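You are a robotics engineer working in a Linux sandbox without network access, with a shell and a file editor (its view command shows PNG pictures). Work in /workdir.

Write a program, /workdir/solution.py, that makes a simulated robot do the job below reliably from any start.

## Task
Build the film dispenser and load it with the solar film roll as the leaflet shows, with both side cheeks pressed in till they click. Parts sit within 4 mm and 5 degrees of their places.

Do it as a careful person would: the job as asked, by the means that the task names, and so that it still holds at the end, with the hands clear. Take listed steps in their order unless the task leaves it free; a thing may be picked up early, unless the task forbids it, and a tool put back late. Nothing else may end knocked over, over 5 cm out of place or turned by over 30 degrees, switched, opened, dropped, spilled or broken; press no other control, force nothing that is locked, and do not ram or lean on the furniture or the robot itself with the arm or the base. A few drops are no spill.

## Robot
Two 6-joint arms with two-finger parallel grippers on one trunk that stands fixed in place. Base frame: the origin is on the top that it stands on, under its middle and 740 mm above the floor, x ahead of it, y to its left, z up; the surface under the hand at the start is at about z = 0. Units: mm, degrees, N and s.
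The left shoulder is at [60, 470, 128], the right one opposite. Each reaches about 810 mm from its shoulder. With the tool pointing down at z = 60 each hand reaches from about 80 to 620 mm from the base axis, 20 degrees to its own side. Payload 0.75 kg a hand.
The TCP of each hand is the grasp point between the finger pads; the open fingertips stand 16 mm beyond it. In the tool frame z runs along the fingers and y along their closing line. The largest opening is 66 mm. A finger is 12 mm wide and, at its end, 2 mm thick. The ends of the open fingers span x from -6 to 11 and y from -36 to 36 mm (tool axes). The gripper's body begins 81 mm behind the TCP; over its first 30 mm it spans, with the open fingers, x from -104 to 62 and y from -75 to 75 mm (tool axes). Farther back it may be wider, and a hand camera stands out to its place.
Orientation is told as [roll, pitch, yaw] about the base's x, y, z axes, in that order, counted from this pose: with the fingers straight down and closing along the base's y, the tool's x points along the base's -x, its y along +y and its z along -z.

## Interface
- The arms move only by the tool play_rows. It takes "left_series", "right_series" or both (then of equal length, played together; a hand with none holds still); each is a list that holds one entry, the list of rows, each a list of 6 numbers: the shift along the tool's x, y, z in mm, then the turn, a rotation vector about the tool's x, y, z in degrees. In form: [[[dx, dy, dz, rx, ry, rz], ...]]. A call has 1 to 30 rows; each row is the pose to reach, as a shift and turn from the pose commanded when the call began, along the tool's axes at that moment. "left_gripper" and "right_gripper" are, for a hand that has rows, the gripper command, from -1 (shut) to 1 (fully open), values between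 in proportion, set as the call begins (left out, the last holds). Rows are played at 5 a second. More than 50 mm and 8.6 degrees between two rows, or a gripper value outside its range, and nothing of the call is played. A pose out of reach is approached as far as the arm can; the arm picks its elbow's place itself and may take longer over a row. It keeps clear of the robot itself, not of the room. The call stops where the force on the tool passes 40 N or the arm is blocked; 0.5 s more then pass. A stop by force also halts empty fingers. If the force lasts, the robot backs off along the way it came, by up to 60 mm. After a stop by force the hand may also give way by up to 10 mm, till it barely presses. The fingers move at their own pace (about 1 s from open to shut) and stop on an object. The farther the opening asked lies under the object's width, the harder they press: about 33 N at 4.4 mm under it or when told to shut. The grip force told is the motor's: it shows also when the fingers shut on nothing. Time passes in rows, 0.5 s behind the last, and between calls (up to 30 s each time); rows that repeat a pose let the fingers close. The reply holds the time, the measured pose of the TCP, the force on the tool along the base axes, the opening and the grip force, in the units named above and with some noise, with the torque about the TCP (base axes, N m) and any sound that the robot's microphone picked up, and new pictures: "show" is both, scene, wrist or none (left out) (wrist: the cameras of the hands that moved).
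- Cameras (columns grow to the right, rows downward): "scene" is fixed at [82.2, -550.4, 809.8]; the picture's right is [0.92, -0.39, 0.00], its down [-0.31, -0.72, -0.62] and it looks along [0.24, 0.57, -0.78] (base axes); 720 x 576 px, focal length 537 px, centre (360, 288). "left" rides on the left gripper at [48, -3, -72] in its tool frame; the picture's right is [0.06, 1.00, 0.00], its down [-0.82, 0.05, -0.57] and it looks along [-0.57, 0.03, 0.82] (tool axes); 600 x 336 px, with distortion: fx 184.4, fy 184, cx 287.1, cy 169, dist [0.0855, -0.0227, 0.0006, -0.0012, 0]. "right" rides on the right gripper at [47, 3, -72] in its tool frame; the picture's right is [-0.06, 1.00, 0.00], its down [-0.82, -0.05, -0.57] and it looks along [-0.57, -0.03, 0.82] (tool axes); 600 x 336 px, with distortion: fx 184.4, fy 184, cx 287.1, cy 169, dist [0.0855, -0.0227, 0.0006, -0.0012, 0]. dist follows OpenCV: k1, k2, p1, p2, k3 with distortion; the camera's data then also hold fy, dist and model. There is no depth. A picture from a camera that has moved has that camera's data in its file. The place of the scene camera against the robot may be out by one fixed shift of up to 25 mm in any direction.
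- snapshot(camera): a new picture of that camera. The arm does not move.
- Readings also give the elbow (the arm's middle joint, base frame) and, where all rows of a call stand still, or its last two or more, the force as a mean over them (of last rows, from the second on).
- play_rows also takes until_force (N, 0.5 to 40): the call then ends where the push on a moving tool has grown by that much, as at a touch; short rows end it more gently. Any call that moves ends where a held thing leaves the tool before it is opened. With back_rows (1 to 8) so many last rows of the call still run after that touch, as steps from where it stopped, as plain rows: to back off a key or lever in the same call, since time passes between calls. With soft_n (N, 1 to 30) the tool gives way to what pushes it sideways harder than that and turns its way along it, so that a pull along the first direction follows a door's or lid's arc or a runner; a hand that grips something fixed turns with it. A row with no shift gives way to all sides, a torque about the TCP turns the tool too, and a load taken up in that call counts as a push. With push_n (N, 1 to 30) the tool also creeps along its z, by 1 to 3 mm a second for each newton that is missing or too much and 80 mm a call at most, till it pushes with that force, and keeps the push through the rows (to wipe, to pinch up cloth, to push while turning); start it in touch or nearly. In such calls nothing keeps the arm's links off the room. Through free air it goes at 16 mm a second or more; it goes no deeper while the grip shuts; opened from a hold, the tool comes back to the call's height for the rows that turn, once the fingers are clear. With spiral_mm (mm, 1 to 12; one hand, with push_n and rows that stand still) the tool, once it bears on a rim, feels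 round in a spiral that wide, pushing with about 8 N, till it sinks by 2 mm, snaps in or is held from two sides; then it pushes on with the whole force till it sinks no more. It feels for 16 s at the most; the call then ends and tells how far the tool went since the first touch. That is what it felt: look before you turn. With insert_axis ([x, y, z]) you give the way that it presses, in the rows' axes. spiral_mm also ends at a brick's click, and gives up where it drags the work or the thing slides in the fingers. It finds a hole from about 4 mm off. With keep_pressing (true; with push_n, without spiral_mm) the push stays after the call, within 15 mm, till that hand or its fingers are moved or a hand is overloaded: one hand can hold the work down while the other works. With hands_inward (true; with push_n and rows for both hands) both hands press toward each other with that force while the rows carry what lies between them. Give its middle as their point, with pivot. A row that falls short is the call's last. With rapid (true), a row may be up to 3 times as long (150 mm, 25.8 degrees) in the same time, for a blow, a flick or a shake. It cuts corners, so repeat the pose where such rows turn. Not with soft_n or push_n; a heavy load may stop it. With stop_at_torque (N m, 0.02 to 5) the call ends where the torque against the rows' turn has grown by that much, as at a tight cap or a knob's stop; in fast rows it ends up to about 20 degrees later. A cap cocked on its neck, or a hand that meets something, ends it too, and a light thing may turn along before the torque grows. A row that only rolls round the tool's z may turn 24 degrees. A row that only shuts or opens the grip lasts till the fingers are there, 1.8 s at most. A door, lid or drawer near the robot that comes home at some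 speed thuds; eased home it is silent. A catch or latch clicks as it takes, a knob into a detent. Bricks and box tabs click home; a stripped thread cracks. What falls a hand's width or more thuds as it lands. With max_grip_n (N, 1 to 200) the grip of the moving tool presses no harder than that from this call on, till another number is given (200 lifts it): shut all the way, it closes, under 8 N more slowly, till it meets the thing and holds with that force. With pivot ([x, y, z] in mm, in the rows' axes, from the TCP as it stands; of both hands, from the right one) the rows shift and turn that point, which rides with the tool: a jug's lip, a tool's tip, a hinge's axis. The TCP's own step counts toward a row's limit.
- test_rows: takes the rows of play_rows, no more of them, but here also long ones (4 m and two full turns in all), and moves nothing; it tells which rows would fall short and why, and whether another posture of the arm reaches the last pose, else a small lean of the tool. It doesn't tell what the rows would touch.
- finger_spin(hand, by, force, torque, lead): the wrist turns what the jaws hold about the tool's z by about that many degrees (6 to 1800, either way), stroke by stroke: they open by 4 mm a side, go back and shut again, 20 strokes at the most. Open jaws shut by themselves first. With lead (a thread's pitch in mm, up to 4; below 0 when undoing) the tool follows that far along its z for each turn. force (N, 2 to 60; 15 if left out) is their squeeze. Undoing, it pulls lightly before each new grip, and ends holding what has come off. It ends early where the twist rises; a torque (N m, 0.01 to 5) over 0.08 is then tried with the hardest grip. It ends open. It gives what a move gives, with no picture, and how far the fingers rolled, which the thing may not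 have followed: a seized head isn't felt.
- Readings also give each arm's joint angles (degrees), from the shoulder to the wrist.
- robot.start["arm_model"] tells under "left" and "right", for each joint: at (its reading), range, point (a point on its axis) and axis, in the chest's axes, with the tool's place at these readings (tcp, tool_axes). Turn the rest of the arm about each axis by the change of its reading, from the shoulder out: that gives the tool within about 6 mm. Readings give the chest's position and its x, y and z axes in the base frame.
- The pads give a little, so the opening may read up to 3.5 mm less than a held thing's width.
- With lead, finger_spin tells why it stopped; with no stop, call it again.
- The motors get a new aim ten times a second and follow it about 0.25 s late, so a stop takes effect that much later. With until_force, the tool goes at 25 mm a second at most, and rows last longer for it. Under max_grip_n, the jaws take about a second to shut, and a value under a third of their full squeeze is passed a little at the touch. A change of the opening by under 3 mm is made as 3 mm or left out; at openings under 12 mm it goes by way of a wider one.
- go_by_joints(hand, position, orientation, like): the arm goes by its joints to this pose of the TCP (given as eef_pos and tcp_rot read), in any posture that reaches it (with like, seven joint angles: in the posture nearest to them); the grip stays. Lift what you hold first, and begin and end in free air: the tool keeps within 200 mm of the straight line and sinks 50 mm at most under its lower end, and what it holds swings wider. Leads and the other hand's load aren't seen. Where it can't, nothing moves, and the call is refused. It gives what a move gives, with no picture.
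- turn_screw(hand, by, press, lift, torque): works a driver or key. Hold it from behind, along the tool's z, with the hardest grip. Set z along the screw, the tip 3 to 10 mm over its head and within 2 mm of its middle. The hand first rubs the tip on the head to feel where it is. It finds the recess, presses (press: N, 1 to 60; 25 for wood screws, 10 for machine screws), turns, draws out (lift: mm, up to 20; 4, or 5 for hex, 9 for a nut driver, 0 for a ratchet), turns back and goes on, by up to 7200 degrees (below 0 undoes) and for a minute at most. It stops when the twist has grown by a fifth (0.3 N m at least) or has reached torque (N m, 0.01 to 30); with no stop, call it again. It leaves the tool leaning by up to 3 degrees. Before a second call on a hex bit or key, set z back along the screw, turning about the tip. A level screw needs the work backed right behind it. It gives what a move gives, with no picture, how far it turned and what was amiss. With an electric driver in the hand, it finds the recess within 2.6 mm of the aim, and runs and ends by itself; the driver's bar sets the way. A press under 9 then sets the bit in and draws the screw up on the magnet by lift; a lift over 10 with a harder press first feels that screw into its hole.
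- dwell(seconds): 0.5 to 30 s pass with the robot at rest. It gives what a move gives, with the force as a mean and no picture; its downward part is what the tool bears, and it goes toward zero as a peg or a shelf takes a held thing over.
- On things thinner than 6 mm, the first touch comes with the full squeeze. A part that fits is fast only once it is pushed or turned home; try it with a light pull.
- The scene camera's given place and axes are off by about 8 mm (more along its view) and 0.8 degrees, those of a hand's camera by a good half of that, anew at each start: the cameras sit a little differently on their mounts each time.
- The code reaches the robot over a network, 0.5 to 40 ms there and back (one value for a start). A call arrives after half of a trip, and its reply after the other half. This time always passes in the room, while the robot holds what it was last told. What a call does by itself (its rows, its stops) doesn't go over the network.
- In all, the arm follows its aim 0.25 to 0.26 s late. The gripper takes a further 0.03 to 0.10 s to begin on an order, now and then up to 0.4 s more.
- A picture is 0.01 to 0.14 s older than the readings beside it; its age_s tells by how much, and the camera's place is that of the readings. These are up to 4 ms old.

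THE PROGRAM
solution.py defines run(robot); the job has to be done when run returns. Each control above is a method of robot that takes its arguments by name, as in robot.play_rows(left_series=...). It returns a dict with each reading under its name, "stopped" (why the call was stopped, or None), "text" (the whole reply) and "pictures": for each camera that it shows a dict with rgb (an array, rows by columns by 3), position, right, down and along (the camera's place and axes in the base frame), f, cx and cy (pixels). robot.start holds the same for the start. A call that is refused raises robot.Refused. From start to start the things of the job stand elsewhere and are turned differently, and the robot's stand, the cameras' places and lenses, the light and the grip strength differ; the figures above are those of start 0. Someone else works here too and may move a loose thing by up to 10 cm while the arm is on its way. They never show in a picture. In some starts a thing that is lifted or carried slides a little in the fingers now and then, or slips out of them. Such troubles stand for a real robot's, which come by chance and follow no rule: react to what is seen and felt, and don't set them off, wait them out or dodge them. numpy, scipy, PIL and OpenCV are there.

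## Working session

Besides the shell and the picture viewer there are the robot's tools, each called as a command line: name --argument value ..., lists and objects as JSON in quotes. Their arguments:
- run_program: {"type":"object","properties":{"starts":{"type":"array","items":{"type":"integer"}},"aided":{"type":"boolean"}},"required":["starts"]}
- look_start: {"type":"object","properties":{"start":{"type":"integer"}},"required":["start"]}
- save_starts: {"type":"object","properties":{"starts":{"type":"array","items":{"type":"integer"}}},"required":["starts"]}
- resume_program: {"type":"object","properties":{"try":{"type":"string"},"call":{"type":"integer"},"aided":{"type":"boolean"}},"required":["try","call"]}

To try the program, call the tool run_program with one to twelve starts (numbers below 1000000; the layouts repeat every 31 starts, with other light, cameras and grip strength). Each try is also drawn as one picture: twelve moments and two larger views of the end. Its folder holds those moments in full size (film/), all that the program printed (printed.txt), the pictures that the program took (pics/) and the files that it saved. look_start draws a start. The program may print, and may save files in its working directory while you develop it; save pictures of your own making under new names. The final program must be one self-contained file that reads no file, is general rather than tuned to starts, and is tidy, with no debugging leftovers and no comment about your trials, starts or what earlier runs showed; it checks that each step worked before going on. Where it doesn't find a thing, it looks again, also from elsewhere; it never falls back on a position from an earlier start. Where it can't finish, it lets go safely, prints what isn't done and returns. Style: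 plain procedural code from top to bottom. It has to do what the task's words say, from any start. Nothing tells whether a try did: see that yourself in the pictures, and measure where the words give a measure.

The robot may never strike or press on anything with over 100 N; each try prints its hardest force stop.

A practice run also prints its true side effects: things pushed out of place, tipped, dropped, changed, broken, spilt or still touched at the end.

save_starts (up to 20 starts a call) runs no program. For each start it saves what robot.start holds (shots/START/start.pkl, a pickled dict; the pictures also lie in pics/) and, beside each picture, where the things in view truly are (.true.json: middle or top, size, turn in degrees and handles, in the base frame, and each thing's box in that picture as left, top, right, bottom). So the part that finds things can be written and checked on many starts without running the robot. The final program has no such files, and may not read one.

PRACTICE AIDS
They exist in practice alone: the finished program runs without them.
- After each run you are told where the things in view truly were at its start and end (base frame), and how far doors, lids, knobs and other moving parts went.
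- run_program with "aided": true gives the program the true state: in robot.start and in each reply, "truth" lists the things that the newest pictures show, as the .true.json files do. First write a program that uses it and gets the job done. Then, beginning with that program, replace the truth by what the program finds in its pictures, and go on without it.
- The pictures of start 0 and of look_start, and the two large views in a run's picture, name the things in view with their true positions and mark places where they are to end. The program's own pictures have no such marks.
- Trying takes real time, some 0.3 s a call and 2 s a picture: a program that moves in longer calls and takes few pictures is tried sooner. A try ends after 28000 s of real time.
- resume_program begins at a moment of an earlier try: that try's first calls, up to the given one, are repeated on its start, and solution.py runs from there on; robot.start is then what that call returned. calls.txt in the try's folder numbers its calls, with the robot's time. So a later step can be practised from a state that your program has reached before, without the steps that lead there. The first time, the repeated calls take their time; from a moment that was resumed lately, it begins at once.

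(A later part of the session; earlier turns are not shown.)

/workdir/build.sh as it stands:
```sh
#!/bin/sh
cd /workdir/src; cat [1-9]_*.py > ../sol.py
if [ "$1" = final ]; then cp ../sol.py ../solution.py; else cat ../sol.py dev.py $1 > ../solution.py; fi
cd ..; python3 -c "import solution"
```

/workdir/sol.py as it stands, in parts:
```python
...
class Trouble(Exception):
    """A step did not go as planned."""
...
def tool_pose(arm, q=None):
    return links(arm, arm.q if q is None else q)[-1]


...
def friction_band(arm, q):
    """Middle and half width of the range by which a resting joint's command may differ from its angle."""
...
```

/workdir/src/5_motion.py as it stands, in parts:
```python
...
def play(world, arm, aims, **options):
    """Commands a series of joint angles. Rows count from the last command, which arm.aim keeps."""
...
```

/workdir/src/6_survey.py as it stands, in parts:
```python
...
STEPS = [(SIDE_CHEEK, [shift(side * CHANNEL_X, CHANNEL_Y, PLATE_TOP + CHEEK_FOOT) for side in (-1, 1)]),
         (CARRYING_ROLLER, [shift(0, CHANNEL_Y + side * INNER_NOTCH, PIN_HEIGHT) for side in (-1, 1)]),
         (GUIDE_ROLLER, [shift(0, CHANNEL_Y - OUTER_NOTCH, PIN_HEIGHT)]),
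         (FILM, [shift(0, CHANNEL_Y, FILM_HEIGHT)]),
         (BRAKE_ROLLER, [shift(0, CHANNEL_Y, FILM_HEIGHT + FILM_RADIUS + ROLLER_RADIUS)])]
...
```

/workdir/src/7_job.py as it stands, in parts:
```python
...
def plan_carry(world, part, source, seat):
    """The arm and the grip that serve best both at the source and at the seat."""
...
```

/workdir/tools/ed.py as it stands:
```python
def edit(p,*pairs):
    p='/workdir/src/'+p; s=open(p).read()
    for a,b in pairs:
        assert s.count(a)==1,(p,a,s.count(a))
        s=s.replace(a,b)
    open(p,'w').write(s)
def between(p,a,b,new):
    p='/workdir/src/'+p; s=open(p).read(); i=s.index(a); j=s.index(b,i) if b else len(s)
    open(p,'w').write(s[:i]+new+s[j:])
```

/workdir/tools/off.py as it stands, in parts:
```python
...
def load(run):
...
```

```bash
cd /workdir/tools && cat > e_.py <<'E'
from ed import *
between('7_job.py','def choose_plan','    plan = min(plans','''def plans_for(world, part, seat):
    """The direct carry, and unless that is easy, those by way of a spare place on the base."""
    plans = [plan_carry(world, part, part.pose, seat)]
    if plans[0].cost > part.kind.detour + 20:
        for spare in part.kind.spares:
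            plans.append(plan_carry(world, part, part.pose, spare))
            plans[-1].cost += part.kind.detour + plan_carry(world, part, world.base.pose @ spare, seat).cost
    if norm((part.pose - world.base.pose)[:2, 3]) < 150:  # what lies on the base is in the way, so it goes first
        for plan in plans:
            plan.cost -= 1000
    return plans


def choose_plan(world, kind, seat):
    parts = [part for part in world.parts if part.kind is kind and part.pose is not None]
    plans = [plan for part in parts for plan in plans_for(world, part, seat)]
''')
E
./py e_.py; cat > ../src/x_drop.py <<'E'

# fault injection: drop parts while they are lifted or carried
import sys
DROPS = {'side cheek': 2}
LAST_STEP = 1
del STEPS[LAST_STEP:]
_follow = follow; RNG = []
def follow(world, arm, path, touching=False):
    if not RNG: RNG.append(np.random.default_rng(int(abs(world.robot.start['left_eef_pos'][0] * 10 + world.robot.start['right_eef_pos'][1] * 1000))))
    f = sys._getframe(1); names = (f.f_code.co_name, f.f_back.f_code.co_name); rng = RNG[0]
    if arm.load and DROPS.get(arm.load.kind.name) and not getattr(arm.load, 'dropped', 0) and (names == ('slide', 'take') and rng.random() < .35 or names == ('travel', 'put_in')):
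        DROPS[arm.load.kind.name] -= 1; arm.load.dropped = 1
        k = len(path) if names[1] == 'take' else rng.integers(2, len(path) + 1)
        aims = [q - arm.errors[:6] + friction_band(arm, q)[0] for q in path]
        play(world, arm, aims[:max(k - 4, 1)])
        play(world, arm, aims[max(k - 4, 1):k] + [aims[k - 1]], **{arm.name + '_gripper': 1})
        play(world, arm, [arm.aim] * 7, **{arm.name + '_gripper': -1})
        raise Trouble(f'INJECTED drop in {names[1]} at {tool_pose(arm)[:3, 3].round()}')
    return _follow(world, arm, path, touching)
E
cd .. && ./build.sh x_drop.py
```

```text
(no output)
```

run_program --starts '[12,15,21,23,24,25]' --aided true

```text
start 12: the program ran to its end; ended at 709 s after 273 calls; force stops 0; side effects: none; picture: runs/018_start12/film.png
truly, at the start (base frame, mm): dispenser base middle [260.0, -44.0, 12.0], turned -163.0 degrees; carrying roller middle [108.0, 220.0, 11.0], turned 150.0 degrees; guide roller middle [313.0, 300.0, 20.0], turned -90.0 degrees; brake roller middle [368.0, 300.0, 20.0], turned -90.0 degrees; carrying roller middle [552.0, 391.0, 11.0], turned -90.0 degrees; solar film roll middle [425.0, -446.0, 27.0], turned -6.0 degrees; side cheek middle [405.0, -275.0, 69.0], turned -90.0 degrees; side cheek middle [405.0, -345.0, 69.0], turned -90.0 degrees; dispenser leaflet middle [590.0, 17.0, 133.0], turned -84.0 degrees
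truly, at the end (base frame, mm): dispenser base middle [260.0, -44.0, 12.0], turned -163.0 degrees; carrying roller middle [108.0, 220.0, 11.0], turned 150.0 degrees; guide roller middle [313.0, 300.0, 20.0], turned -90.0 degrees; brake roller middle [368.0, 300.0, 20.0], turned -90.0 degrees; carrying roller middle [552.0, 391.0, 11.0], turned -90.0 degrees; solar film roll middle [426.0, -440.0, 27.0], turned -6.0 degrees; side cheek middle [139.0, -85.0, 69.0], turned -163.0 degrees; side cheek middle [383.0, -9.0, 69.0], turned 17.0 degrees; roller wax tub middle [650.0, 530.0, 45.0], turned -72.0 degrees; core plug box middle [660.0, -540.0, 26.0], turned -99.0 degrees
74 While fitting the side cheek: INJECTED drop in put_in at [ 352. -381.  308.].
102 While fitting the side cheek: INJECTED drop in put_in at [ 409. -179.  176.].
273 The dispenser is built and loaded.
273 calls 274 pictures 79 cpu 100 time 708.8

start 15: the program ran to its end; ended at 821 s after 273 calls; force stops 0; side effects: none; picture: runs/018_start15/film.png
truly, at the start (base frame, mm): dispenser base middle [298.0, -184.0, 12.0], turned -7.0 degrees; carrying roller middle [172.0, 144.0, 11.0], turned -78.0 degrees; guide roller middle [313.0, 200.0, 20.0], turned -90.0 degrees; brake roller middle [368.0, 200.0, 20.0], turned -90.0 degrees; carrying roller middle [491.0, 260.0, 11.0], turned -86.0 degrees; solar film roll middle [245.0, -430.0, 36.0], turned -90.0 degrees; side cheek middle [405.0, -375.0, 69.0], turned -90.0 degrees; side cheek middle [405.0, -445.0, 69.0], turned -90.0 degrees; dispenser leaflet middle [612.0, -121.0, 133.0], turned -90.0 degrees
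truly, at the end (base frame, mm): dispenser base middle [298.0, -184.0, 12.0], turned -7.0 degrees; carrying roller middle [172.0, 144.0, 11.0], turned -78.0 degrees; guide roller middle [313.0, 200.0, 20.0], turned -90.0 degrees; brake roller middle [368.0, 200.0, 20.0], turned -90.0 degrees; carrying roller middle [491.0, 260.0, 11.0], turned -86.0 degrees; solar film roll middle [245.0, -430.0, 36.0], turned -90.0 degrees; side cheek middle [357.0, -196.0, 14.0], turned 177.0 degrees; side cheek middle [425.0, -197.0, 69.0], turned 173.0 degrees; roller wax tub middle [650.0, 430.0, 45.0], turned -72.0 degrees; core plug box middle [660.0, -640.0, 26.0], turned -99.0 degrees
76 While fitting the side cheek: INJECTED drop in take at [ 400. -447.  155.].
160 While fitting the side cheek: INJECTED drop in put_in at [ 241. -198.  187.].
174 While fitting the side cheek: no hand can bring the side cheek to its seat.
184 While fitting the side cheek: no hand can bring the side cheek to its seat.
195 While fitting the side cheek: no hand can bring the side cheek to its seat.
204 While fitting the side cheek: no hand can bring the side cheek to its seat.
215 While fitting the side cheek: no hand can bring the side cheek to its seat.
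225 While fitting the side cheek: no hand can bring the side cheek to its seat.
236 While fitting the side cheek: no hand can bring the side cheek to its seat.
246 While fitting the side cheek: no hand can bring the side cheek to its seat.
255 While fitting the side cheek: no hand can bring the side cheek to its seat.
264 While fitting the side cheek: no hand can bring the side cheek to its seat.
273 While fitting the side cheek: no hand can bring the side cheek to its seat.
273 Giving up, because the side cheek could not be fitted. Not fitted: side cheek.
273 calls 274 pictures 81 cpu 119 time 820.7

start 21: the program ran to its end; ended at 544 s after 218 calls; force stops 0; side effects: none; picture: runs/018_start21/film.png
truly, at the start (base frame, mm): dispenser base middle [255.0, -68.0, 12.0], turned 11.0 degrees; carrying roller middle [120.0, 231.0, 11.0], turned -91.0 degrees; guide roller middle [487.0, 142.0, 11.0], turned -92.0 degrees; brake roller middle [368.0, 300.0, 20.0], turned -90.0 degrees; carrying roller middle [423.0, 300.0, 20.0], turned -90.0 degrees; solar film roll middle [151.0, -294.0, 33.0], turned -41.0 degrees; side cheek middle [405.0, -275.0, 69.0], turned -90.0 degrees; side cheek middle [405.0, -345.0, 69.0], turned -90.0 degrees; dispenser leaflet middle [614.0, -36.0, 133.0], turned -91.0 degrees
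truly, at the end (base frame, mm): dispenser base middle [255.0, -68.0, 12.0], turned 11.0 degrees; carrying roller middle [120.0, 231.0, 11.0], turned -91.0 degrees; guide roller middle [487.0, 142.0, 11.0], turned -92.0 degrees; brake roller middle [368.0, 300.0, 20.0], turned -90.0 degrees; carrying roller middle [423.0, 300.0, 20.0], turned -90.0 degrees; solar film roll middle [151.0, -294.0, 33.0], turned -41.0 degrees; side cheek middle [380.0, -42.0, 69.0], turned 11.0 degrees; side cheek middle [128.0, -89.0, 69.0], turned 11.0 degrees; roller wax tub middle [650.0, 530.0, 45.0], turned -72.0 degrees; core plug box middle [660.0, -540.0, 26.0], turned -99.0 degrees
73 While fitting the side cheek: INJECTED drop in take at [ 401. -278.  154.].
163 While fitting the side cheek: INJECTED drop in take at [ 402. -347.  155.].
218 The dispenser is built and loaded.
218 calls 219 pictures 65 cpu 72 time 544.1

start 23: the program ran to its end; ended at 721 s after 304 calls; force stops 0; side effects: none; picture: runs/018_start23/film.png
truly, at the start (base frame, mm): dispenser base middle [308.0, 116.0, 12.0], turned -85.0 degrees; carrying roller middle [12.0, 200.0, 11.0], turned -40.0 degrees; guide roller middle [263.0, 450.0, 20.0], turned -90.0 degrees; brake roller middle [318.0, 450.0, 20.0], turned -90.0 degrees; carrying roller middle [487.0, 508.0, 11.0], turned 95.0 degrees; solar film roll middle [195.0, -180.0, 36.0], turned -90.0 degrees; side cheek middle [355.0, -125.0, 69.0], turned -90.0 degrees; side cheek middle [355.0, -195.0, 69.0], turned -90.0 degrees; core plug box middle [610.0, -390.0, 26.0], turned -99.0 degrees; dispenser leaflet middle [557.0, 139.0, 133.0], turned -91.0 degrees; roller wax tub middle [600.0, 680.0, 45.0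], turned -72.0 degrees
truly, at the end (base frame, mm): dispenser base middle [308.0, 116.0, 12.0], turned -85.0 degrees; carrying roller middle [12.0, 200.0, 11.0], turned -40.0 degrees; guide roller middle [263.0, 450.0, 20.0], turned -90.0 degrees; brake roller middle [318.0, 450.0, 20.0], turned -90.0 degrees; carrying roller middle [487.0, 508.0, 11.0], turned 95.0 degrees; solar film roll middle [195.0, -180.0, 36.0], turned -90.0 degrees; side cheek middle [299.0, 243.0, 69.0], turned 95.0 degrees; side cheek middle [322.0, -12.0, 69.0], turned 95.0 degrees; core plug box middle [610.0, -390.0, 26.0], turned -99.0 degrees; roller wax tub middle [600.0, 680.0, 45.0], turned -72.0 degrees; dispenser leaflet middle [557.0, 139.0, 133.0], turned -91.0 degrees
80 While fitting the side cheek: INJECTED drop in put_in at [339. 186. 160.].
193 While fitting the side cheek: INJECTED drop in put_in at [ 343. -114.  177.].
304 The dispenser is built and loaded.
304 calls 305 pictures 87 cpu 91 time 721.2

start 24: the program ran to its end; ended at 719 s after 281 calls; force stops 0; side effects: none; picture: runs/018_start24/film.png
truly, at the start (base frame, mm): dispenser base middle [402.0, -114.0, 12.0], turned 108.0 degrees; carrying roller middle [308.0, 250.0, 20.0], turned -90.0 degrees; guide roller middle [363.0, 250.0, 20.0], turned -90.0 degrees; brake roller middle [126.0, 146.0, 11.0], turned 110.0 degrees; carrying roller middle [473.0, 250.0, 20.0], turned -90.0 degrees; solar film roll middle [115.0, -302.0, 27.0], turned -19.0 degrees; side cheek middle [455.0, -325.0, 69.0], turned -90.0 degrees; side cheek middle [455.0, -395.0, 69.0], turned -90.0 degrees; dispenser leaflet middle [661.0, -137.0, 133.0], turned -91.0 degrees
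truly, at the end (base frame, mm): dispenser base middle [402.0, -114.0, 12.0], turned 108.0 degrees; carrying roller middle [308.0, 250.0, 20.0], turned -90.0 degrees; guide roller middle [363.0, 250.0, 20.0], turned -90.0 degrees; brake roller middle [126.0, 146.0, 11.0], turned 110.0 degrees; carrying roller middle [473.0, 250.0, 20.0], turned -90.0 degrees; solar film roll middle [115.0, -302.0, 27.0], turned -19.0 degrees; side cheek middle [360.0, 7.0, 69.0], turned -72.0 degrees; side cheek middle [439.0, -237.0, 69.0], turned 108.0 degrees; roller wax tub middle [700.0, 480.0, 45.0], turned -72.0 degrees
74 While fitting the side cheek: INJECTED drop in take at [ 462. -321.  155.].
165 While fitting the side cheek: INJECTED drop in put_in at [ 446. -244.  144.].
281 The dispenser is built and loaded.
281 calls 282 pictures 81 cpu 101 time 718.6

start 25: the program ran to its end; ended at 986 s after 375 calls; force stops 0; side effects: none; picture: runs/018_start25/film.png
truly, at the start (base frame, mm): dispenser base middle [317.0, -20.0, 12.0], turned -90.0 degrees; carrying roller middle [156.0, 283.0, 16.0], turned -13.0 degrees; guide roller middle [148.0, 79.0, 11.0], turned -71.0 degrees; brake roller middle [368.0, 300.0, 20.0], turned -90.0 degrees; carrying roller middle [462.0, 218.0, 11.0], turned 82.0 degrees; solar film roll middle [152.0, -192.0, 27.0], turned -179.0 degrees; side cheek middle [405.0, -275.0, 69.0], turned -90.0 degrees; side cheek middle [405.0, -345.0, 69.0], turned -90.0 degrees; dispenser leaflet middle [618.0, -22.0, 133.0], turned -87.0 degrees
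truly, at the end (base frame, mm): dispenser base middle [317.0, -20.0, 12.0], turned -90.0 degrees; carrying roller middle [156.0, 283.0, 16.0], turned -13.0 degrees; guide roller middle [148.0, 79.0, 11.0], turned -71.0 degrees; brake roller middle [368.0, 300.0, 20.0], turned -90.0 degrees; carrying roller middle [462.0, 218.0, 11.0], turned 82.0 degrees; solar film roll middle [152.0, -192.0, 27.0], turned -179.0 degrees; side cheek middle [320.0, 108.0, 69.0], turned -90.0 degrees; side cheek middle [320.0, -148.0, 69.0], turned -90.0 degrees; roller wax tub middle [650.0, 530.0, 45.0], turned -72.0 degrees; core plug box middle [660.0, -540.0, 26.0], turned -99.0 degrees
74 While fitting the side cheek: INJECTED drop in take at [ 398. -356.  154.].
122 While fitting the side cheek: the side cheek was not found.
161 While fitting the side cheek: INJECTED drop in take at [ 398. -278.  156.].
238 While fitting the side cheek: the side cheek is not where it was.
260 While fitting the side cheek: the right hand was stopped: stopped in row 6 (right hand): the held thing left the tool; the commanded pose is now the measured one.
375 The dispenser is built and loaded.
375 calls 376 pictures 116 cpu 165 time 985.9
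```

```bash
cd /workdir && for s in 15 25; do echo == $s; grep -vE "base|miss|enter|press| part " runs/018_start$s/notes.txt | sed -n '/INJECTED/,$p' | head -75 | cut -c1-150; done
```

```text
== 15
76 While fitting the side cheek: INJECTED drop in take at [ 400. -447.  155.].
  89 locate side cheek 387.8 -445.0 79.7 -0.2 -0.2 -146.2 n33 b79 sh0.13 sup0.14 sd 0.8 1.4 2.5
  89 locate side cheek 397.3 -447.7 85.1 3.6 3.4 89.7 n262 b0 sh0.92 sup0.92 sd 0.7 0.7 1.3
  89 locate side cheek 398.9 -443.7 137.3 0.1 2.7 -90.7 n108 b85 sh0.30 sup0.12 sd 0.8 0.8 2.5
  89 locate side cheek 421.0 -198.5 80.8 0.0 0.0 -6.9 n0 b19.0 sh0.00 sup0.00 sd 8.0 8.0 3.0
  91 PLAN side cheek right 0 lean/slide/roll 0 0 0 
  94 above 0.3 -0.0 0.6 0.6 0.1 0.0 n121 b0 sh0.95 sup0.94 sd 0.2 0.1 0.7
  98 above -0.2 0.2 0.5 -0.1 0.0 -0.0 n126 b0 sh0.89 sup0.86 sd 0.2 0.1 0.5
  101 above -0.3 -0.1 0.6 0.0 -0.2 -0.0 n137 b0 sh0.97 sup0.96 sd 0.1 0.1 0.2
  102 shut 26.2 -0.3 -0.6 -0.1 0.0 0.3 -0.3
  142 seated 0.2 -0.4 0.1 0.3 0.2 0.1
  145 PLAN side cheek right 0 lean/slide/roll 0 0 0 
  148 above -0.3 0.3 0.1 0.1 0.3 0.0 n109 b0 sh0.81 sup0.74 sd 0.2 0.1 0.7
  152 above 0.1 -0.0 0.2 -0.0 0.0 0.0 n135 b0 sh0.84 sup0.74 sd 0.2 0.1 0.4
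  155 above -0.1 -0.1 0.2 -0.0 -0.1 0.0 n167 b0 sh0.89 sup0.86 sd 0.1 0.1 0.2
  156 shut 26.2 1.1 0.5 -0.4 -0.2 0.2 -0.0
160 While fitting the side cheek: INJECTED drop in put_in at [ 241. -198.  187.].
  172 locate side cheek 317.1 -226.7 85.8 -0.9 0.4 -135.3 n38 b82 sh0.17 sup0.15 sd 0.9 1.1 1.8
  172 locate side cheek 332.9 -222.9 79.9 0.9 -0.7 139.9 n15 b76 sh0.07 sup0.07 sd 1.3 1.1 2.3
  172 locate side cheek 246.2 -184.2 180.5 1.1 -1.8 19.3 n5 b175 sh0.02 sup0.02 sd 1.4 2.3 2.9
  172 locate side cheek 169.9 -166.9 80.5 0.0 -0.1 -6.4 n7 b55 sh0.06 sup0.01 sd 1.8 3.3 2.9
  172 locate side cheek 316.5 -194.7 28.3 -19.4 -73.2 -6.7 n27 b99 sh0.12 sup0.11 sd 2.0 1.1 1.3
  172 locate side cheek 361.5 -190.7 14.8 -104.1 -37.3 -103.9 n149 b0 sh0.79 sup0.75 sd 1.2 0.8 0.8
  172 locate side cheek 310.6 -191.8 21.3 -20.0 -86.4 -6.4 n28 b100 sh0.11 sup0.11 sd 2.2 1.0 1.1
  172 locate side cheek 361.4 -190.7 15.0 -104.0 -37.2 -104.0 n149 b0 sh0.79 sup0.75 sd 1.3 0.8 0.8
  172 locate side cheek 307.6 -200.3 42.0 -3.8 -89.4 -22.4 n25 b108 sh0.09 sup0.08 sd 2.2 1.0 1.3
  172 locate side cheek 361.2 -190.6 15.4 -103.9 -37.2 -104.0 n152 b0 sh0.78 sup0.73 sd 1.3 0.8 0.8
174 While fitting the side cheek: no hand can bring the side cheek to its seat.
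  182 locate side cheek 365.3 -182.3 80.7 -0.8 -0.2 149.5 n27 b86 sh0.12 sup0.10 sd 0.9 1.1 2.5
  182 locate side cheek 320.7 -217.9 85.2 -17.4 -3.8 -140.0 n79 b121 sh0.27 sup0.08 sd 0.8 1.0 1.8
  182 locate side cheek 361.5 -190.6 15.0 -104.0 -37.6 -104.3 n196 b0 sh0.81 sup0.77 sd 1.4 0.7 0.7
  182 locate side cheek 166.2 -167.7 80.8 0.0 0.0 -7.0 n0 b81 sh0.00 sup0.00 sd 8.0 8.0 3.0
184 While fitting the side cheek: no hand can bring the side cheek to its seat.
  193 locate side cheek 345.6 -200.7 76.2 2.4 -1.5 133.7 n66 b154 sh0.20 sup0.08 sd 1.0 1.2 2.4
  193 locate side cheek 357.1 -245.8 82.5 -0.1 0.0 -120.6 n19 b101 sh0.07 sup0.05 sd 1.2 1.0 2.5
  193 locate side cheek 361.2 -190.4 14.5 -104.1 -37.6 -104.2 n185 b0 sh0.81 sup0.70 sd 1.4 0.7 0.7
  193 locate side cheek 175.6 -164.9 78.9 -0.1 -0.5 -8.3 n5 b74 sh0.05 sup0.02 sd 3.6 2.1 2.6
195 While fitting the side cheek: no hand can bring the side cheek to its seat.
  203 locate side cheek 330.9 -220.8 81.9 -3.0 -0.4 -127.3 n27 b80 sh0.12 sup0.09 sd 0.9 0.9 1.8
  203 locate side cheek 347.4 -218.6 79.4 0.4 -0.1 145.8 n39 b110 sh0.14 sup0.08 sd 1.1 0.9 2.1
  203 locate side cheek 361.3 -190.4 14.8 -103.9 -37.6 -104.3 n185 b0 sh0.80 sup0.69 sd 1.3 0.7 0.7
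  203 locate side cheek 165.6 -165.0 81.3 -0.0 -0.1 -7.0 n3 b66.0 sh0.04 sup0.03 sd 4.4 2.9 2.6
204 While fitting the side cheek: no hand can bring the side cheek to its seat.
  214 locate side cheek 330.3 -220.4 83.0 0.7 -1.1 127.7 n38 b75 sh0.14 sup0.12 sd 1.1 1.0 1.8
  214 locate side cheek 299.5 -185.7 81.0 -0.6 -0.4 -158.5 n16 b88 sh0.08 sup0.04 sd 1.0 1.4 2.6
  214 locate side cheek 361.5 -190.6 14.7 -103.9 -37.5 -104.3 n201 b0 sh0.87 sup0.77 sd 1.1 0.8 0.7
  214 locate side cheek 166.2 -167.7 80.8 0.0 0.0 -7.0 n0 b25.0 sh0.00 sup0.00 sd 8.0 8.0 3.0
215 While fitting the side cheek: no hand can bring the side cheek to its seat.
  223 locate side cheek 306.0 -190.1 79.6 1.3 0.8 -159.6 n20 b127 sh0.09 sup0.06 sd 1.0 1.1 2.5
  223 locate side cheek 341.4 -204.3 78.7 -1.9 1.3 130.6 n35 b51 sh0.18 sup0.19 sd 1.1 1.0 2.3
  223 locate side cheek 361.5 -190.6 15.5 -103.7 -37.5 -104.6 n193 b0 sh0.78 sup0.69 sd 1.5 0.7 0.7
  223 locate side cheek 176.2 -165.0 78.8 0.1 -0.5 -5.8 n6 b94 sh0.05 sup0.02 sd 3.7 2.1 2.6
  223 locate side cheek 305.2 -201.1 15.8 -22.6 -92.0 -19.2 n25 b92 sh0.11 sup0.09 sd 2.5 0.9 1.0
  223 locate side cheek 361.5 -190.6 15.5 -103.6 -37.5 -104.7 n195 b0 sh0.78 sup0.69 sd 1.6 0.7 0.8
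  223 locate side cheek 314.4 -195.1 29.2 -3.7 -100.9 -23.5 n33 b150 sh0.10 sup0.07 sd 3.1 1.4 1.6
  223 locate side cheek 361.5 -190.6 16.1 -103.1 -37.3 -105.1 n203 b0 sh0.75 sup0.66 sd 1.6 0.7 0.8
  223 locate side cheek 352.7 -237.6 32.0 77.0 -90.3 70.5 n38 b92 sh0.14 sup0.14 sd 2.6 1.1 1.2
  223 locate side cheek 361.6 -190.6 16.8 -102.8 -37.1 -105.3 n222 b0 sh0.75 sup0.67 sd 1.6 0.7 0.8
225 While fitting the side cheek: no hand can bring the side cheek to its seat.
  234 locate side cheek 365.2 -241.3 82.9 2.2 0.6 170.8 n31 b86 sh0.12 sup0.12 sd 1.0 0.8 1.5
  234 locate side cheek 308.9 -202.2 80.4 0.5 -0.8 -154.0 n18 b129 sh0.07 sup0.06 sd 1.0 1.0 1.9
  234 locate side cheek 361.3 -190.5 15.1 -103.8 -37.4 -104.3 n177 b0 sh0.81 sup0.72 sd 1.2 0.7 0.7
  234 locate side cheek 166.2 -167.7 80.8 0.0 0.0 -7.0 n0 b97 sh0.00 sup0.00 sd 8.0 8.0 3.0
236 While fitting the side cheek: no hand can bring the side cheek to its seat.
  244 locate side cheek 333.7 -219.5 78.4 1.2 -1.2 139.1 n29 b113 sh0.10 sup0.09 sd 1.4 1.0 2.1
  244 locate side cheek 317.8 -213.9 80.0 1.6 0.6 -155.0 n27 b106 sh0.12 sup0.08 sd 0.9 1.0 2.4
  244 locate side cheek 361.5 -190.3 14.5 -103.9 -37.6 -104.4 n175 b0 sh0.77 sup0.62 sd 1.2 0.7 0.7
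  244 locate side cheek 166.2 -167.7 80.8 0.0 0.0 -7.0 n0 b105 sh0.00 sup0.00 sd 8.0 8.0 3.0
  244 locate side cheek 316.5 -196.1 19.8 -16.1 -86.5 -13.3 n27 b154 sh0.08 sup0.07 sd 2.1 0.9 1.1
  244 locate side cheek 361.5 -190.3 14.4 -104.0 -37.7 -104.3 n174 b0 sh0.77 sup0.61 sd 1.2 0.7 0.7
  244 locate side cheek 316.6 -195.7 19.7 -17.6 -86.0 -12.3 n27 b140 sh0.08 sup0.07 sd 2.2 0.9 1.2
  244 locate side cheek 361.6 -190.4 14.6 -103.9 -37.7 -104.4 n175 b0 sh0.77 sup0.62 sd 1.2 0.7 0.7
  244 locate side cheek 312.4 -193.5 49.3 -6.1 -82.5 -22.7 n29 b187 sh0.07 sup0.08 sd 3.0 0.9 1.1
  244 locate side cheek 361.6 -190.3 14.9 -103.9 -37.6 -104.5 n173 b0 sh0.76 sup0.60 sd 1.2 0.8 0.7
246 While fitting the side cheek: no hand can bring the side cheek to its seat.
== 25
74 While fitting the side cheek: INJECTED drop in take at [ 398. -356.  154.].
  87 locate side cheek 402.8 -323.3 76.9 1.3 0.0 177.3 n22 b108 sh0.10 sup0.07 sd 1.3 1.1 2.4
  87 locate side cheek 435.5 -335.5 80.8 -3.1 1.7 101.1 n35 b83 sh0.15 sup0.06 sd 0.9 1.1 2.7
  87 locate side cheek 403.5 -349.4 146.4 -0.4 1.3 89.7 n94 b209 sh0.24 sup0.01 sd 0.9 0.9 2.8
  87 locate side cheek 319.3 104.8 80.8 -0.0 -0.0 -90.5 n0 b0.0 sh0.00 sup0.00 sd 8.0 8.0 3.0
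  87 locate side cheek 439.2 -332.3 4.1 84.7 -9.7 102.2 n25 b58 sh0.11 sup0.11 sd 2.6 1.7 1.1
  87 locate side cheek 408.1 -292.6 -15.6 -91.4 -89.2 -51.1 n109 b47 sh0.43 sup0.13 sd 2.2 0.9 1.2
  87 locate side cheek 429.3 -328.0 30.4 91.4 -9.9 104.5 n30 b61 sh0.11 sup0.09 sd 1.8 1.0 1.0
  87 locate side cheek 402.5 -289.2 72.6 -48.5 -45.6 -80.2 n115 b63 sh0.33 sup0.20 sd 2.6 0.8 1.1
  87 locate side cheek 377.4 -329.2 49.0 -2.3 -86.2 38.3 n29 b90 sh0.09 sup0.06 sd 2.4 1.4 1.3
  87 locate side cheek 401.9 -280.5 85.3 -43.0 -42.0 -82.2 n44 b143 sh0.12 sup0.05 sd 2.4 0.8 1.2
  90 locate side cheek 405.7 -307.2 81.3 4.2 -1.1 -166.9 n41 b91 sh0.15 sup0.07 sd 0.9 0.9 2.2
  90 locate side cheek 434.9 -334.0 80.9 -1.3 0.9 102.7 n36 b107 sh0.12 sup0.05 sd 0.8 1.1 2.6
  90 locate side cheek 394.7 -352.3 139.6 -0.8 1.3 89.8 n124 b268 sh0.24 sup0.04 sd 0.7 1.3 1.5
  90 locate side cheek 319.3 104.8 80.8 -0.0 -0.0 -90.5 n0 b0.0 sh0.00 sup0.00 sd 8.0 8.0 3.0
  90 locate side cheek 428.8 -331.1 20.4 81.7 -9.3 106.4 n37 b75 sh0.12 sup0.09 sd 1.7 1.1 0.8
  90 locate side cheek 406.1 -284.2 19.2 -68.1 -68.1 -70.6 n131 b61 sh0.37 sup0.14 sd 2.2 0.9 0.7
  90 locate side cheek 386.7 -327.1 -1.8 24.2 -96.6 29.8 n37 b97 sh0.11 sup0.10 sd 2.3 0.8 0.9
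  90 locate side cheek 402.9 -290.3 68.9 -46.3 -43.4 -81.1 n147 b62 sh0.36 sup0.23 sd 2.4 0.8 0.9
  90 locate side cheek 377.4 -328.9 48.9 5.3 -89.4 32.0 n37 b144 sh0.08 sup0.06 sd 2.3 1.1 1.0
  90 locate side cheek 402.0 -300.7 81.8 -37.9 -36.0 -84.0 n178 b38 sh0.44 sup0.33 sd 1.1 0.7 0.9
  92 locate side cheek 399.3 -311.0 84.2 8.1 -2.5 160.7 n22 b136 sh0.07 sup0.05 sd 0.9 0.9 2.3
  92 locate side cheek 400.9 -336.1 81.9 -0.5 0.3 -90.8 n61 b117 sh0.15 sup0.13 sd 0.7 0.8 1.3
  92 locate side cheek 396.4 -351.3 139.5 -1.1 1.3 89.7 n145 b320 sh0.23 sup0.03 sd 0.6 1.3 1.8
  92 locate side cheek 319.3 104.8 80.8 -0.0 -0.0 -90.5 n0 b0.0 sh0.00 sup0.00 sd 8.0 8.0 3.0
  92 locate side cheek 427.0 -328.8 17.8 77.1 4.9 104.1 n52 b72 sh0.15 sup0.11 sd 1.5 1.2 1.0
  92 locate side cheek 404.6 -285.0 11.9 -73.6 -72.4 -66.7 n161 b61 sh0.37 sup0.15 sd 3.1 0.8 0.6
  92 locate side cheek 386.4 -328.7 3.4 23.9 -93.6 32.2 n43 b118 sh0.10 sup0.07 sd 3.4 0.8 1.1
  92 locate side cheek 402.9 -286.6 43.1 -57.4 -57.2 -76.7 n180 b76 sh0.37 sup0.20 sd 3.6 0.6 0.7
  92 locate side cheek 378.4 -328.5 49.0 5.8 -83.9 33.9 n49 b151 sh0.09 sup0.07 sd 2.1 1.0 1.0
  92 locate side cheek 401.6 -293.9 83.3 -39.3 -38.4 -83.7 n98 b106 sh0.19 sup0.07 sd 1.6 0.6 1.0
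  110 locate side cheek 402.9 -324.8 80.1 2.9 -0.1 179.0 n30 b192.0 sh0.07 sup0.07 sd 1.2 0.8 2.1
  110 locate side cheek 401.4 -339.3 78.1 -2.5 1.5 86.0 n102 b144.0 sh0.20 sup0.19 sd 0.6 0.6 1.2
  110 locate side cheek 393.0 -348.0 135.8 -2.1 2.5 89.9 n141 b335.0 sh0.19 sup0.03 sd 0.7 1.0 2.4
  110 locate side cheek 316.0 122.5 79.3 0.2 0.2 -90.3 n13 b66.0 sh0.09 sup0.04 sd 2.9 1.8 2.6
  110 locate side cheek 428.2 -328.6 16.7 76.7 4.5 103.3 n68 b102.0 sh0.15 sup0.12 sd 1.2 0.9 0.9
  110 locate side cheek 402.4 -285.3 14.2 -75.9 -75.8 -65.5 n207 b76.0 sh0.36 sup0.15 sd 4.0 0.6 0.6
  110 locate side cheek 428.6 -327.3 28.4 79.4 -8.5 110.1 n65 b125.0 sh0.12 sup0.13 sd 1.2 0.7 0.7
  110 locate side cheek 401.8 -288.0 64.0 -49.0 -48.8 -80.5 n238 b113.0 sh0.35 sup0.22 sd 1.6 0.6 0.6
  110 locate side cheek 372.8 -324.8 43.9 32.8 -86.1 19.6 n80 b207.0 sh0.12 sup0.11 sd 1.1 0.6 0.6
  110 locate side cheek 402.2 -291.5 69.1 -46.0 -44.4 -81.6 n250 b108.0 sh0.37 sup0.24 sd 1.4 0.6 0.7
  122 locate side cheek 401.9 -306.2 81.7 -2.3 -6.0 -115.0 n94 b40.0 sh0.22 sup0.20 sd 0.6 0.5 1.3
  122 locate side cheek 399.1 -338.7 78.8 -4.6 1.9 88.6 n151 b189.0 sh0.22 sup0.15 sd 0.5 0.5 1.2
  122 locate side cheek 396.8 -344.6 138.2 -4.7 4.1 89.7 n199 b403.0 sh0.20 sup0.08 sd 0.5 0.7 1.4
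  122 locate side cheek 327.9 122.7 78.8 0.5 0.3 -90.7 n17 b95.0 sh0.06 sup0.03 sd 2.4 1.9 2.2
  122 locate side cheek 371.8 -328.0 24.1 3.0 -76.9 45.5 n92 b164.0 sh0.12 sup0.10 sd 1.0 0.6 0.7
  122 locate side cheek 402.0 -284.4 27.3 -67.4 -67.4 -71.3 n294 b121.0 sh0.34 sup0.20 sd 1.6 0.5 0.4
  122 locate side cheek 372.0 -326.2 25.8 6.0 -80.3 43.8 n89 b174.0 sh0.11 sup0.10 sd 1.0 0.5 0.6
  122 locate side cheek 402.1 -292.0 69.8 -44.3 -42.6 -82.5 n301 b122.0 sh0.33 sup0.26 sd 1.6 0.5 0.6
  122 locate side cheek 375.0 -325.4 41.4 26.9 -81.5 23.0 n87 b258.0 sh0.09 sup0.09 sd 1.1 0.5 0.7
  122 locate side cheek 401.7 -291.0 83.1 -36.6 -36.3 -85.5 n151 b215.0 sh0.17 sup0.07 sd 1.1 0.5 0.8
122 While fitting the side cheek: the side cheek was not found.
  135 locate side cheek 145.9 471.3 81.2 -0.1 -0.1 -173.9 n6 b21.0 sh0.17 sup0.16 sd 3.4 2.7 2.8
  135 locate side cheek 105.7 533.5 80.5 0.5 0.1 -125.8 n2 b17.0 sh0.08 sup0.04 sd 4.3 3.1 2.7
  135 locate side cheek 320.2 123.5 79.1 0.4 0.4 -89.9 n13 b51 sh0.10 sup0.06 sd 3.0 2.0 2.8
  135 locate side cheek 84.0 496.0 8.0 42.1 -82.7 42.1 n0 b15.0 sh0.00 sup0.00 sd 12.0 8.0 8.0
  135 locate side cheek -8.0 12.0 8.0 -1.6 -90.0 -1.6 n0 b15.0 sh0.00 sup0.00 sd 12.0 8.0 8.0
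  135 locate side cheek 28.0 -20.0 25.0 57.4 -76.1 57.4 n0 b38.0 sh0.00 sup0.00 sd 12.0 8.0 8.0
  135 locate side cheek -8.0 20.0 25.0 17.3 -88.8 17.3 n0 b19.0 sh0.00 sup0.00 sd 12.0 8.0 8.0
  135 locate side cheek 24.2 -30.7 64.1 38.0 -91.2 52.3 n3 b47.0 sh0.05 sup0.03 sd 9.3 6.8 7.9
  135 locate side cheek -16.0 12.0 50.0 23.5 -87.8 23.5 n0 b20.0 sh0.00 sup0.00 sd 12.0 8.0 8.0
  148 locate side cheek 400.7 -332.2 81.2 -1.8 0.7 92.2 n84 b19.0 sh0.38 sup0.28 sd 1.3 0.8 1.4
  148 locate side cheek 408.0 -305.1 79.1 -1.7 -1.0 -119.9 n27 b11.0 sh0.25 sup0.20 sd 1.1 1.3 1.9
  148 locate side cheek 325.3 122.2 78.6 0.4 0.6 -89.6 n13 b72.0 sh0.06 sup0.05 sd 2.9 2.0 2.7
  148 locate side cheek 409.6 -343.0 28.2 8.5 -94.2 -6.0 n49 b69.0 sh0.20 sup0.16 sd 1.9 1.0 1.4
  148 locate side cheek 402.5 -285.1 31.8 -64.3 -65.2 -74.1 n90 b13.0 sh0.34 sup0.23 sd 5.0 0.8 0.9
  148 locate side cheek 404.6 -343.4 29.3 5.4 -92.8 -4.5 n41 b68.0 sh0.16 sup0.05 sd 2.1 0.9 1.5
  148 locate side cheek 402.5 -297.2 66.7 -40.9 -39.6 -84.0 n136 b7.0 sh0.60 sup0.51 sd 3.3 0.8 1.0
  148 locate side cheek 371.5 -333.4 50.1 39.9 -108.4 0.4 n42 b74.0 sh0.15 sup0.10 sd 1.6 1.0 1.1
  148 locate side cheek 402.1 -298.9 70.2 -38.3 -37.4 -84.9 n152 b6.0 sh0.64 sup0.59 sd 2.6 0.8 0.9
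  148 PLAN side cheek right 21 lean/slide/roll 30 0 0 
  151 above 3.3 0.4 0.6 -0.1 1.4 -0.1 n91 b0 sh0.81 sup0.79 sd 0.3 0.1 0.4
  154 above 0.7 0.4 -0.2 0.1 1.6 0.1 n129 b0 sh0.88 sup0.83 sd 0.3 0.1 0.2
  157 above 0.4 0.1 -0.2 -0.0 0.9 -0.1 n152 b3 sh0.84 sup0.79 sd 0.2 0.1 0.1
  158 shut 26.0 -1.5 0.1 -1.3 -0.0 -0.9 -0.1
```

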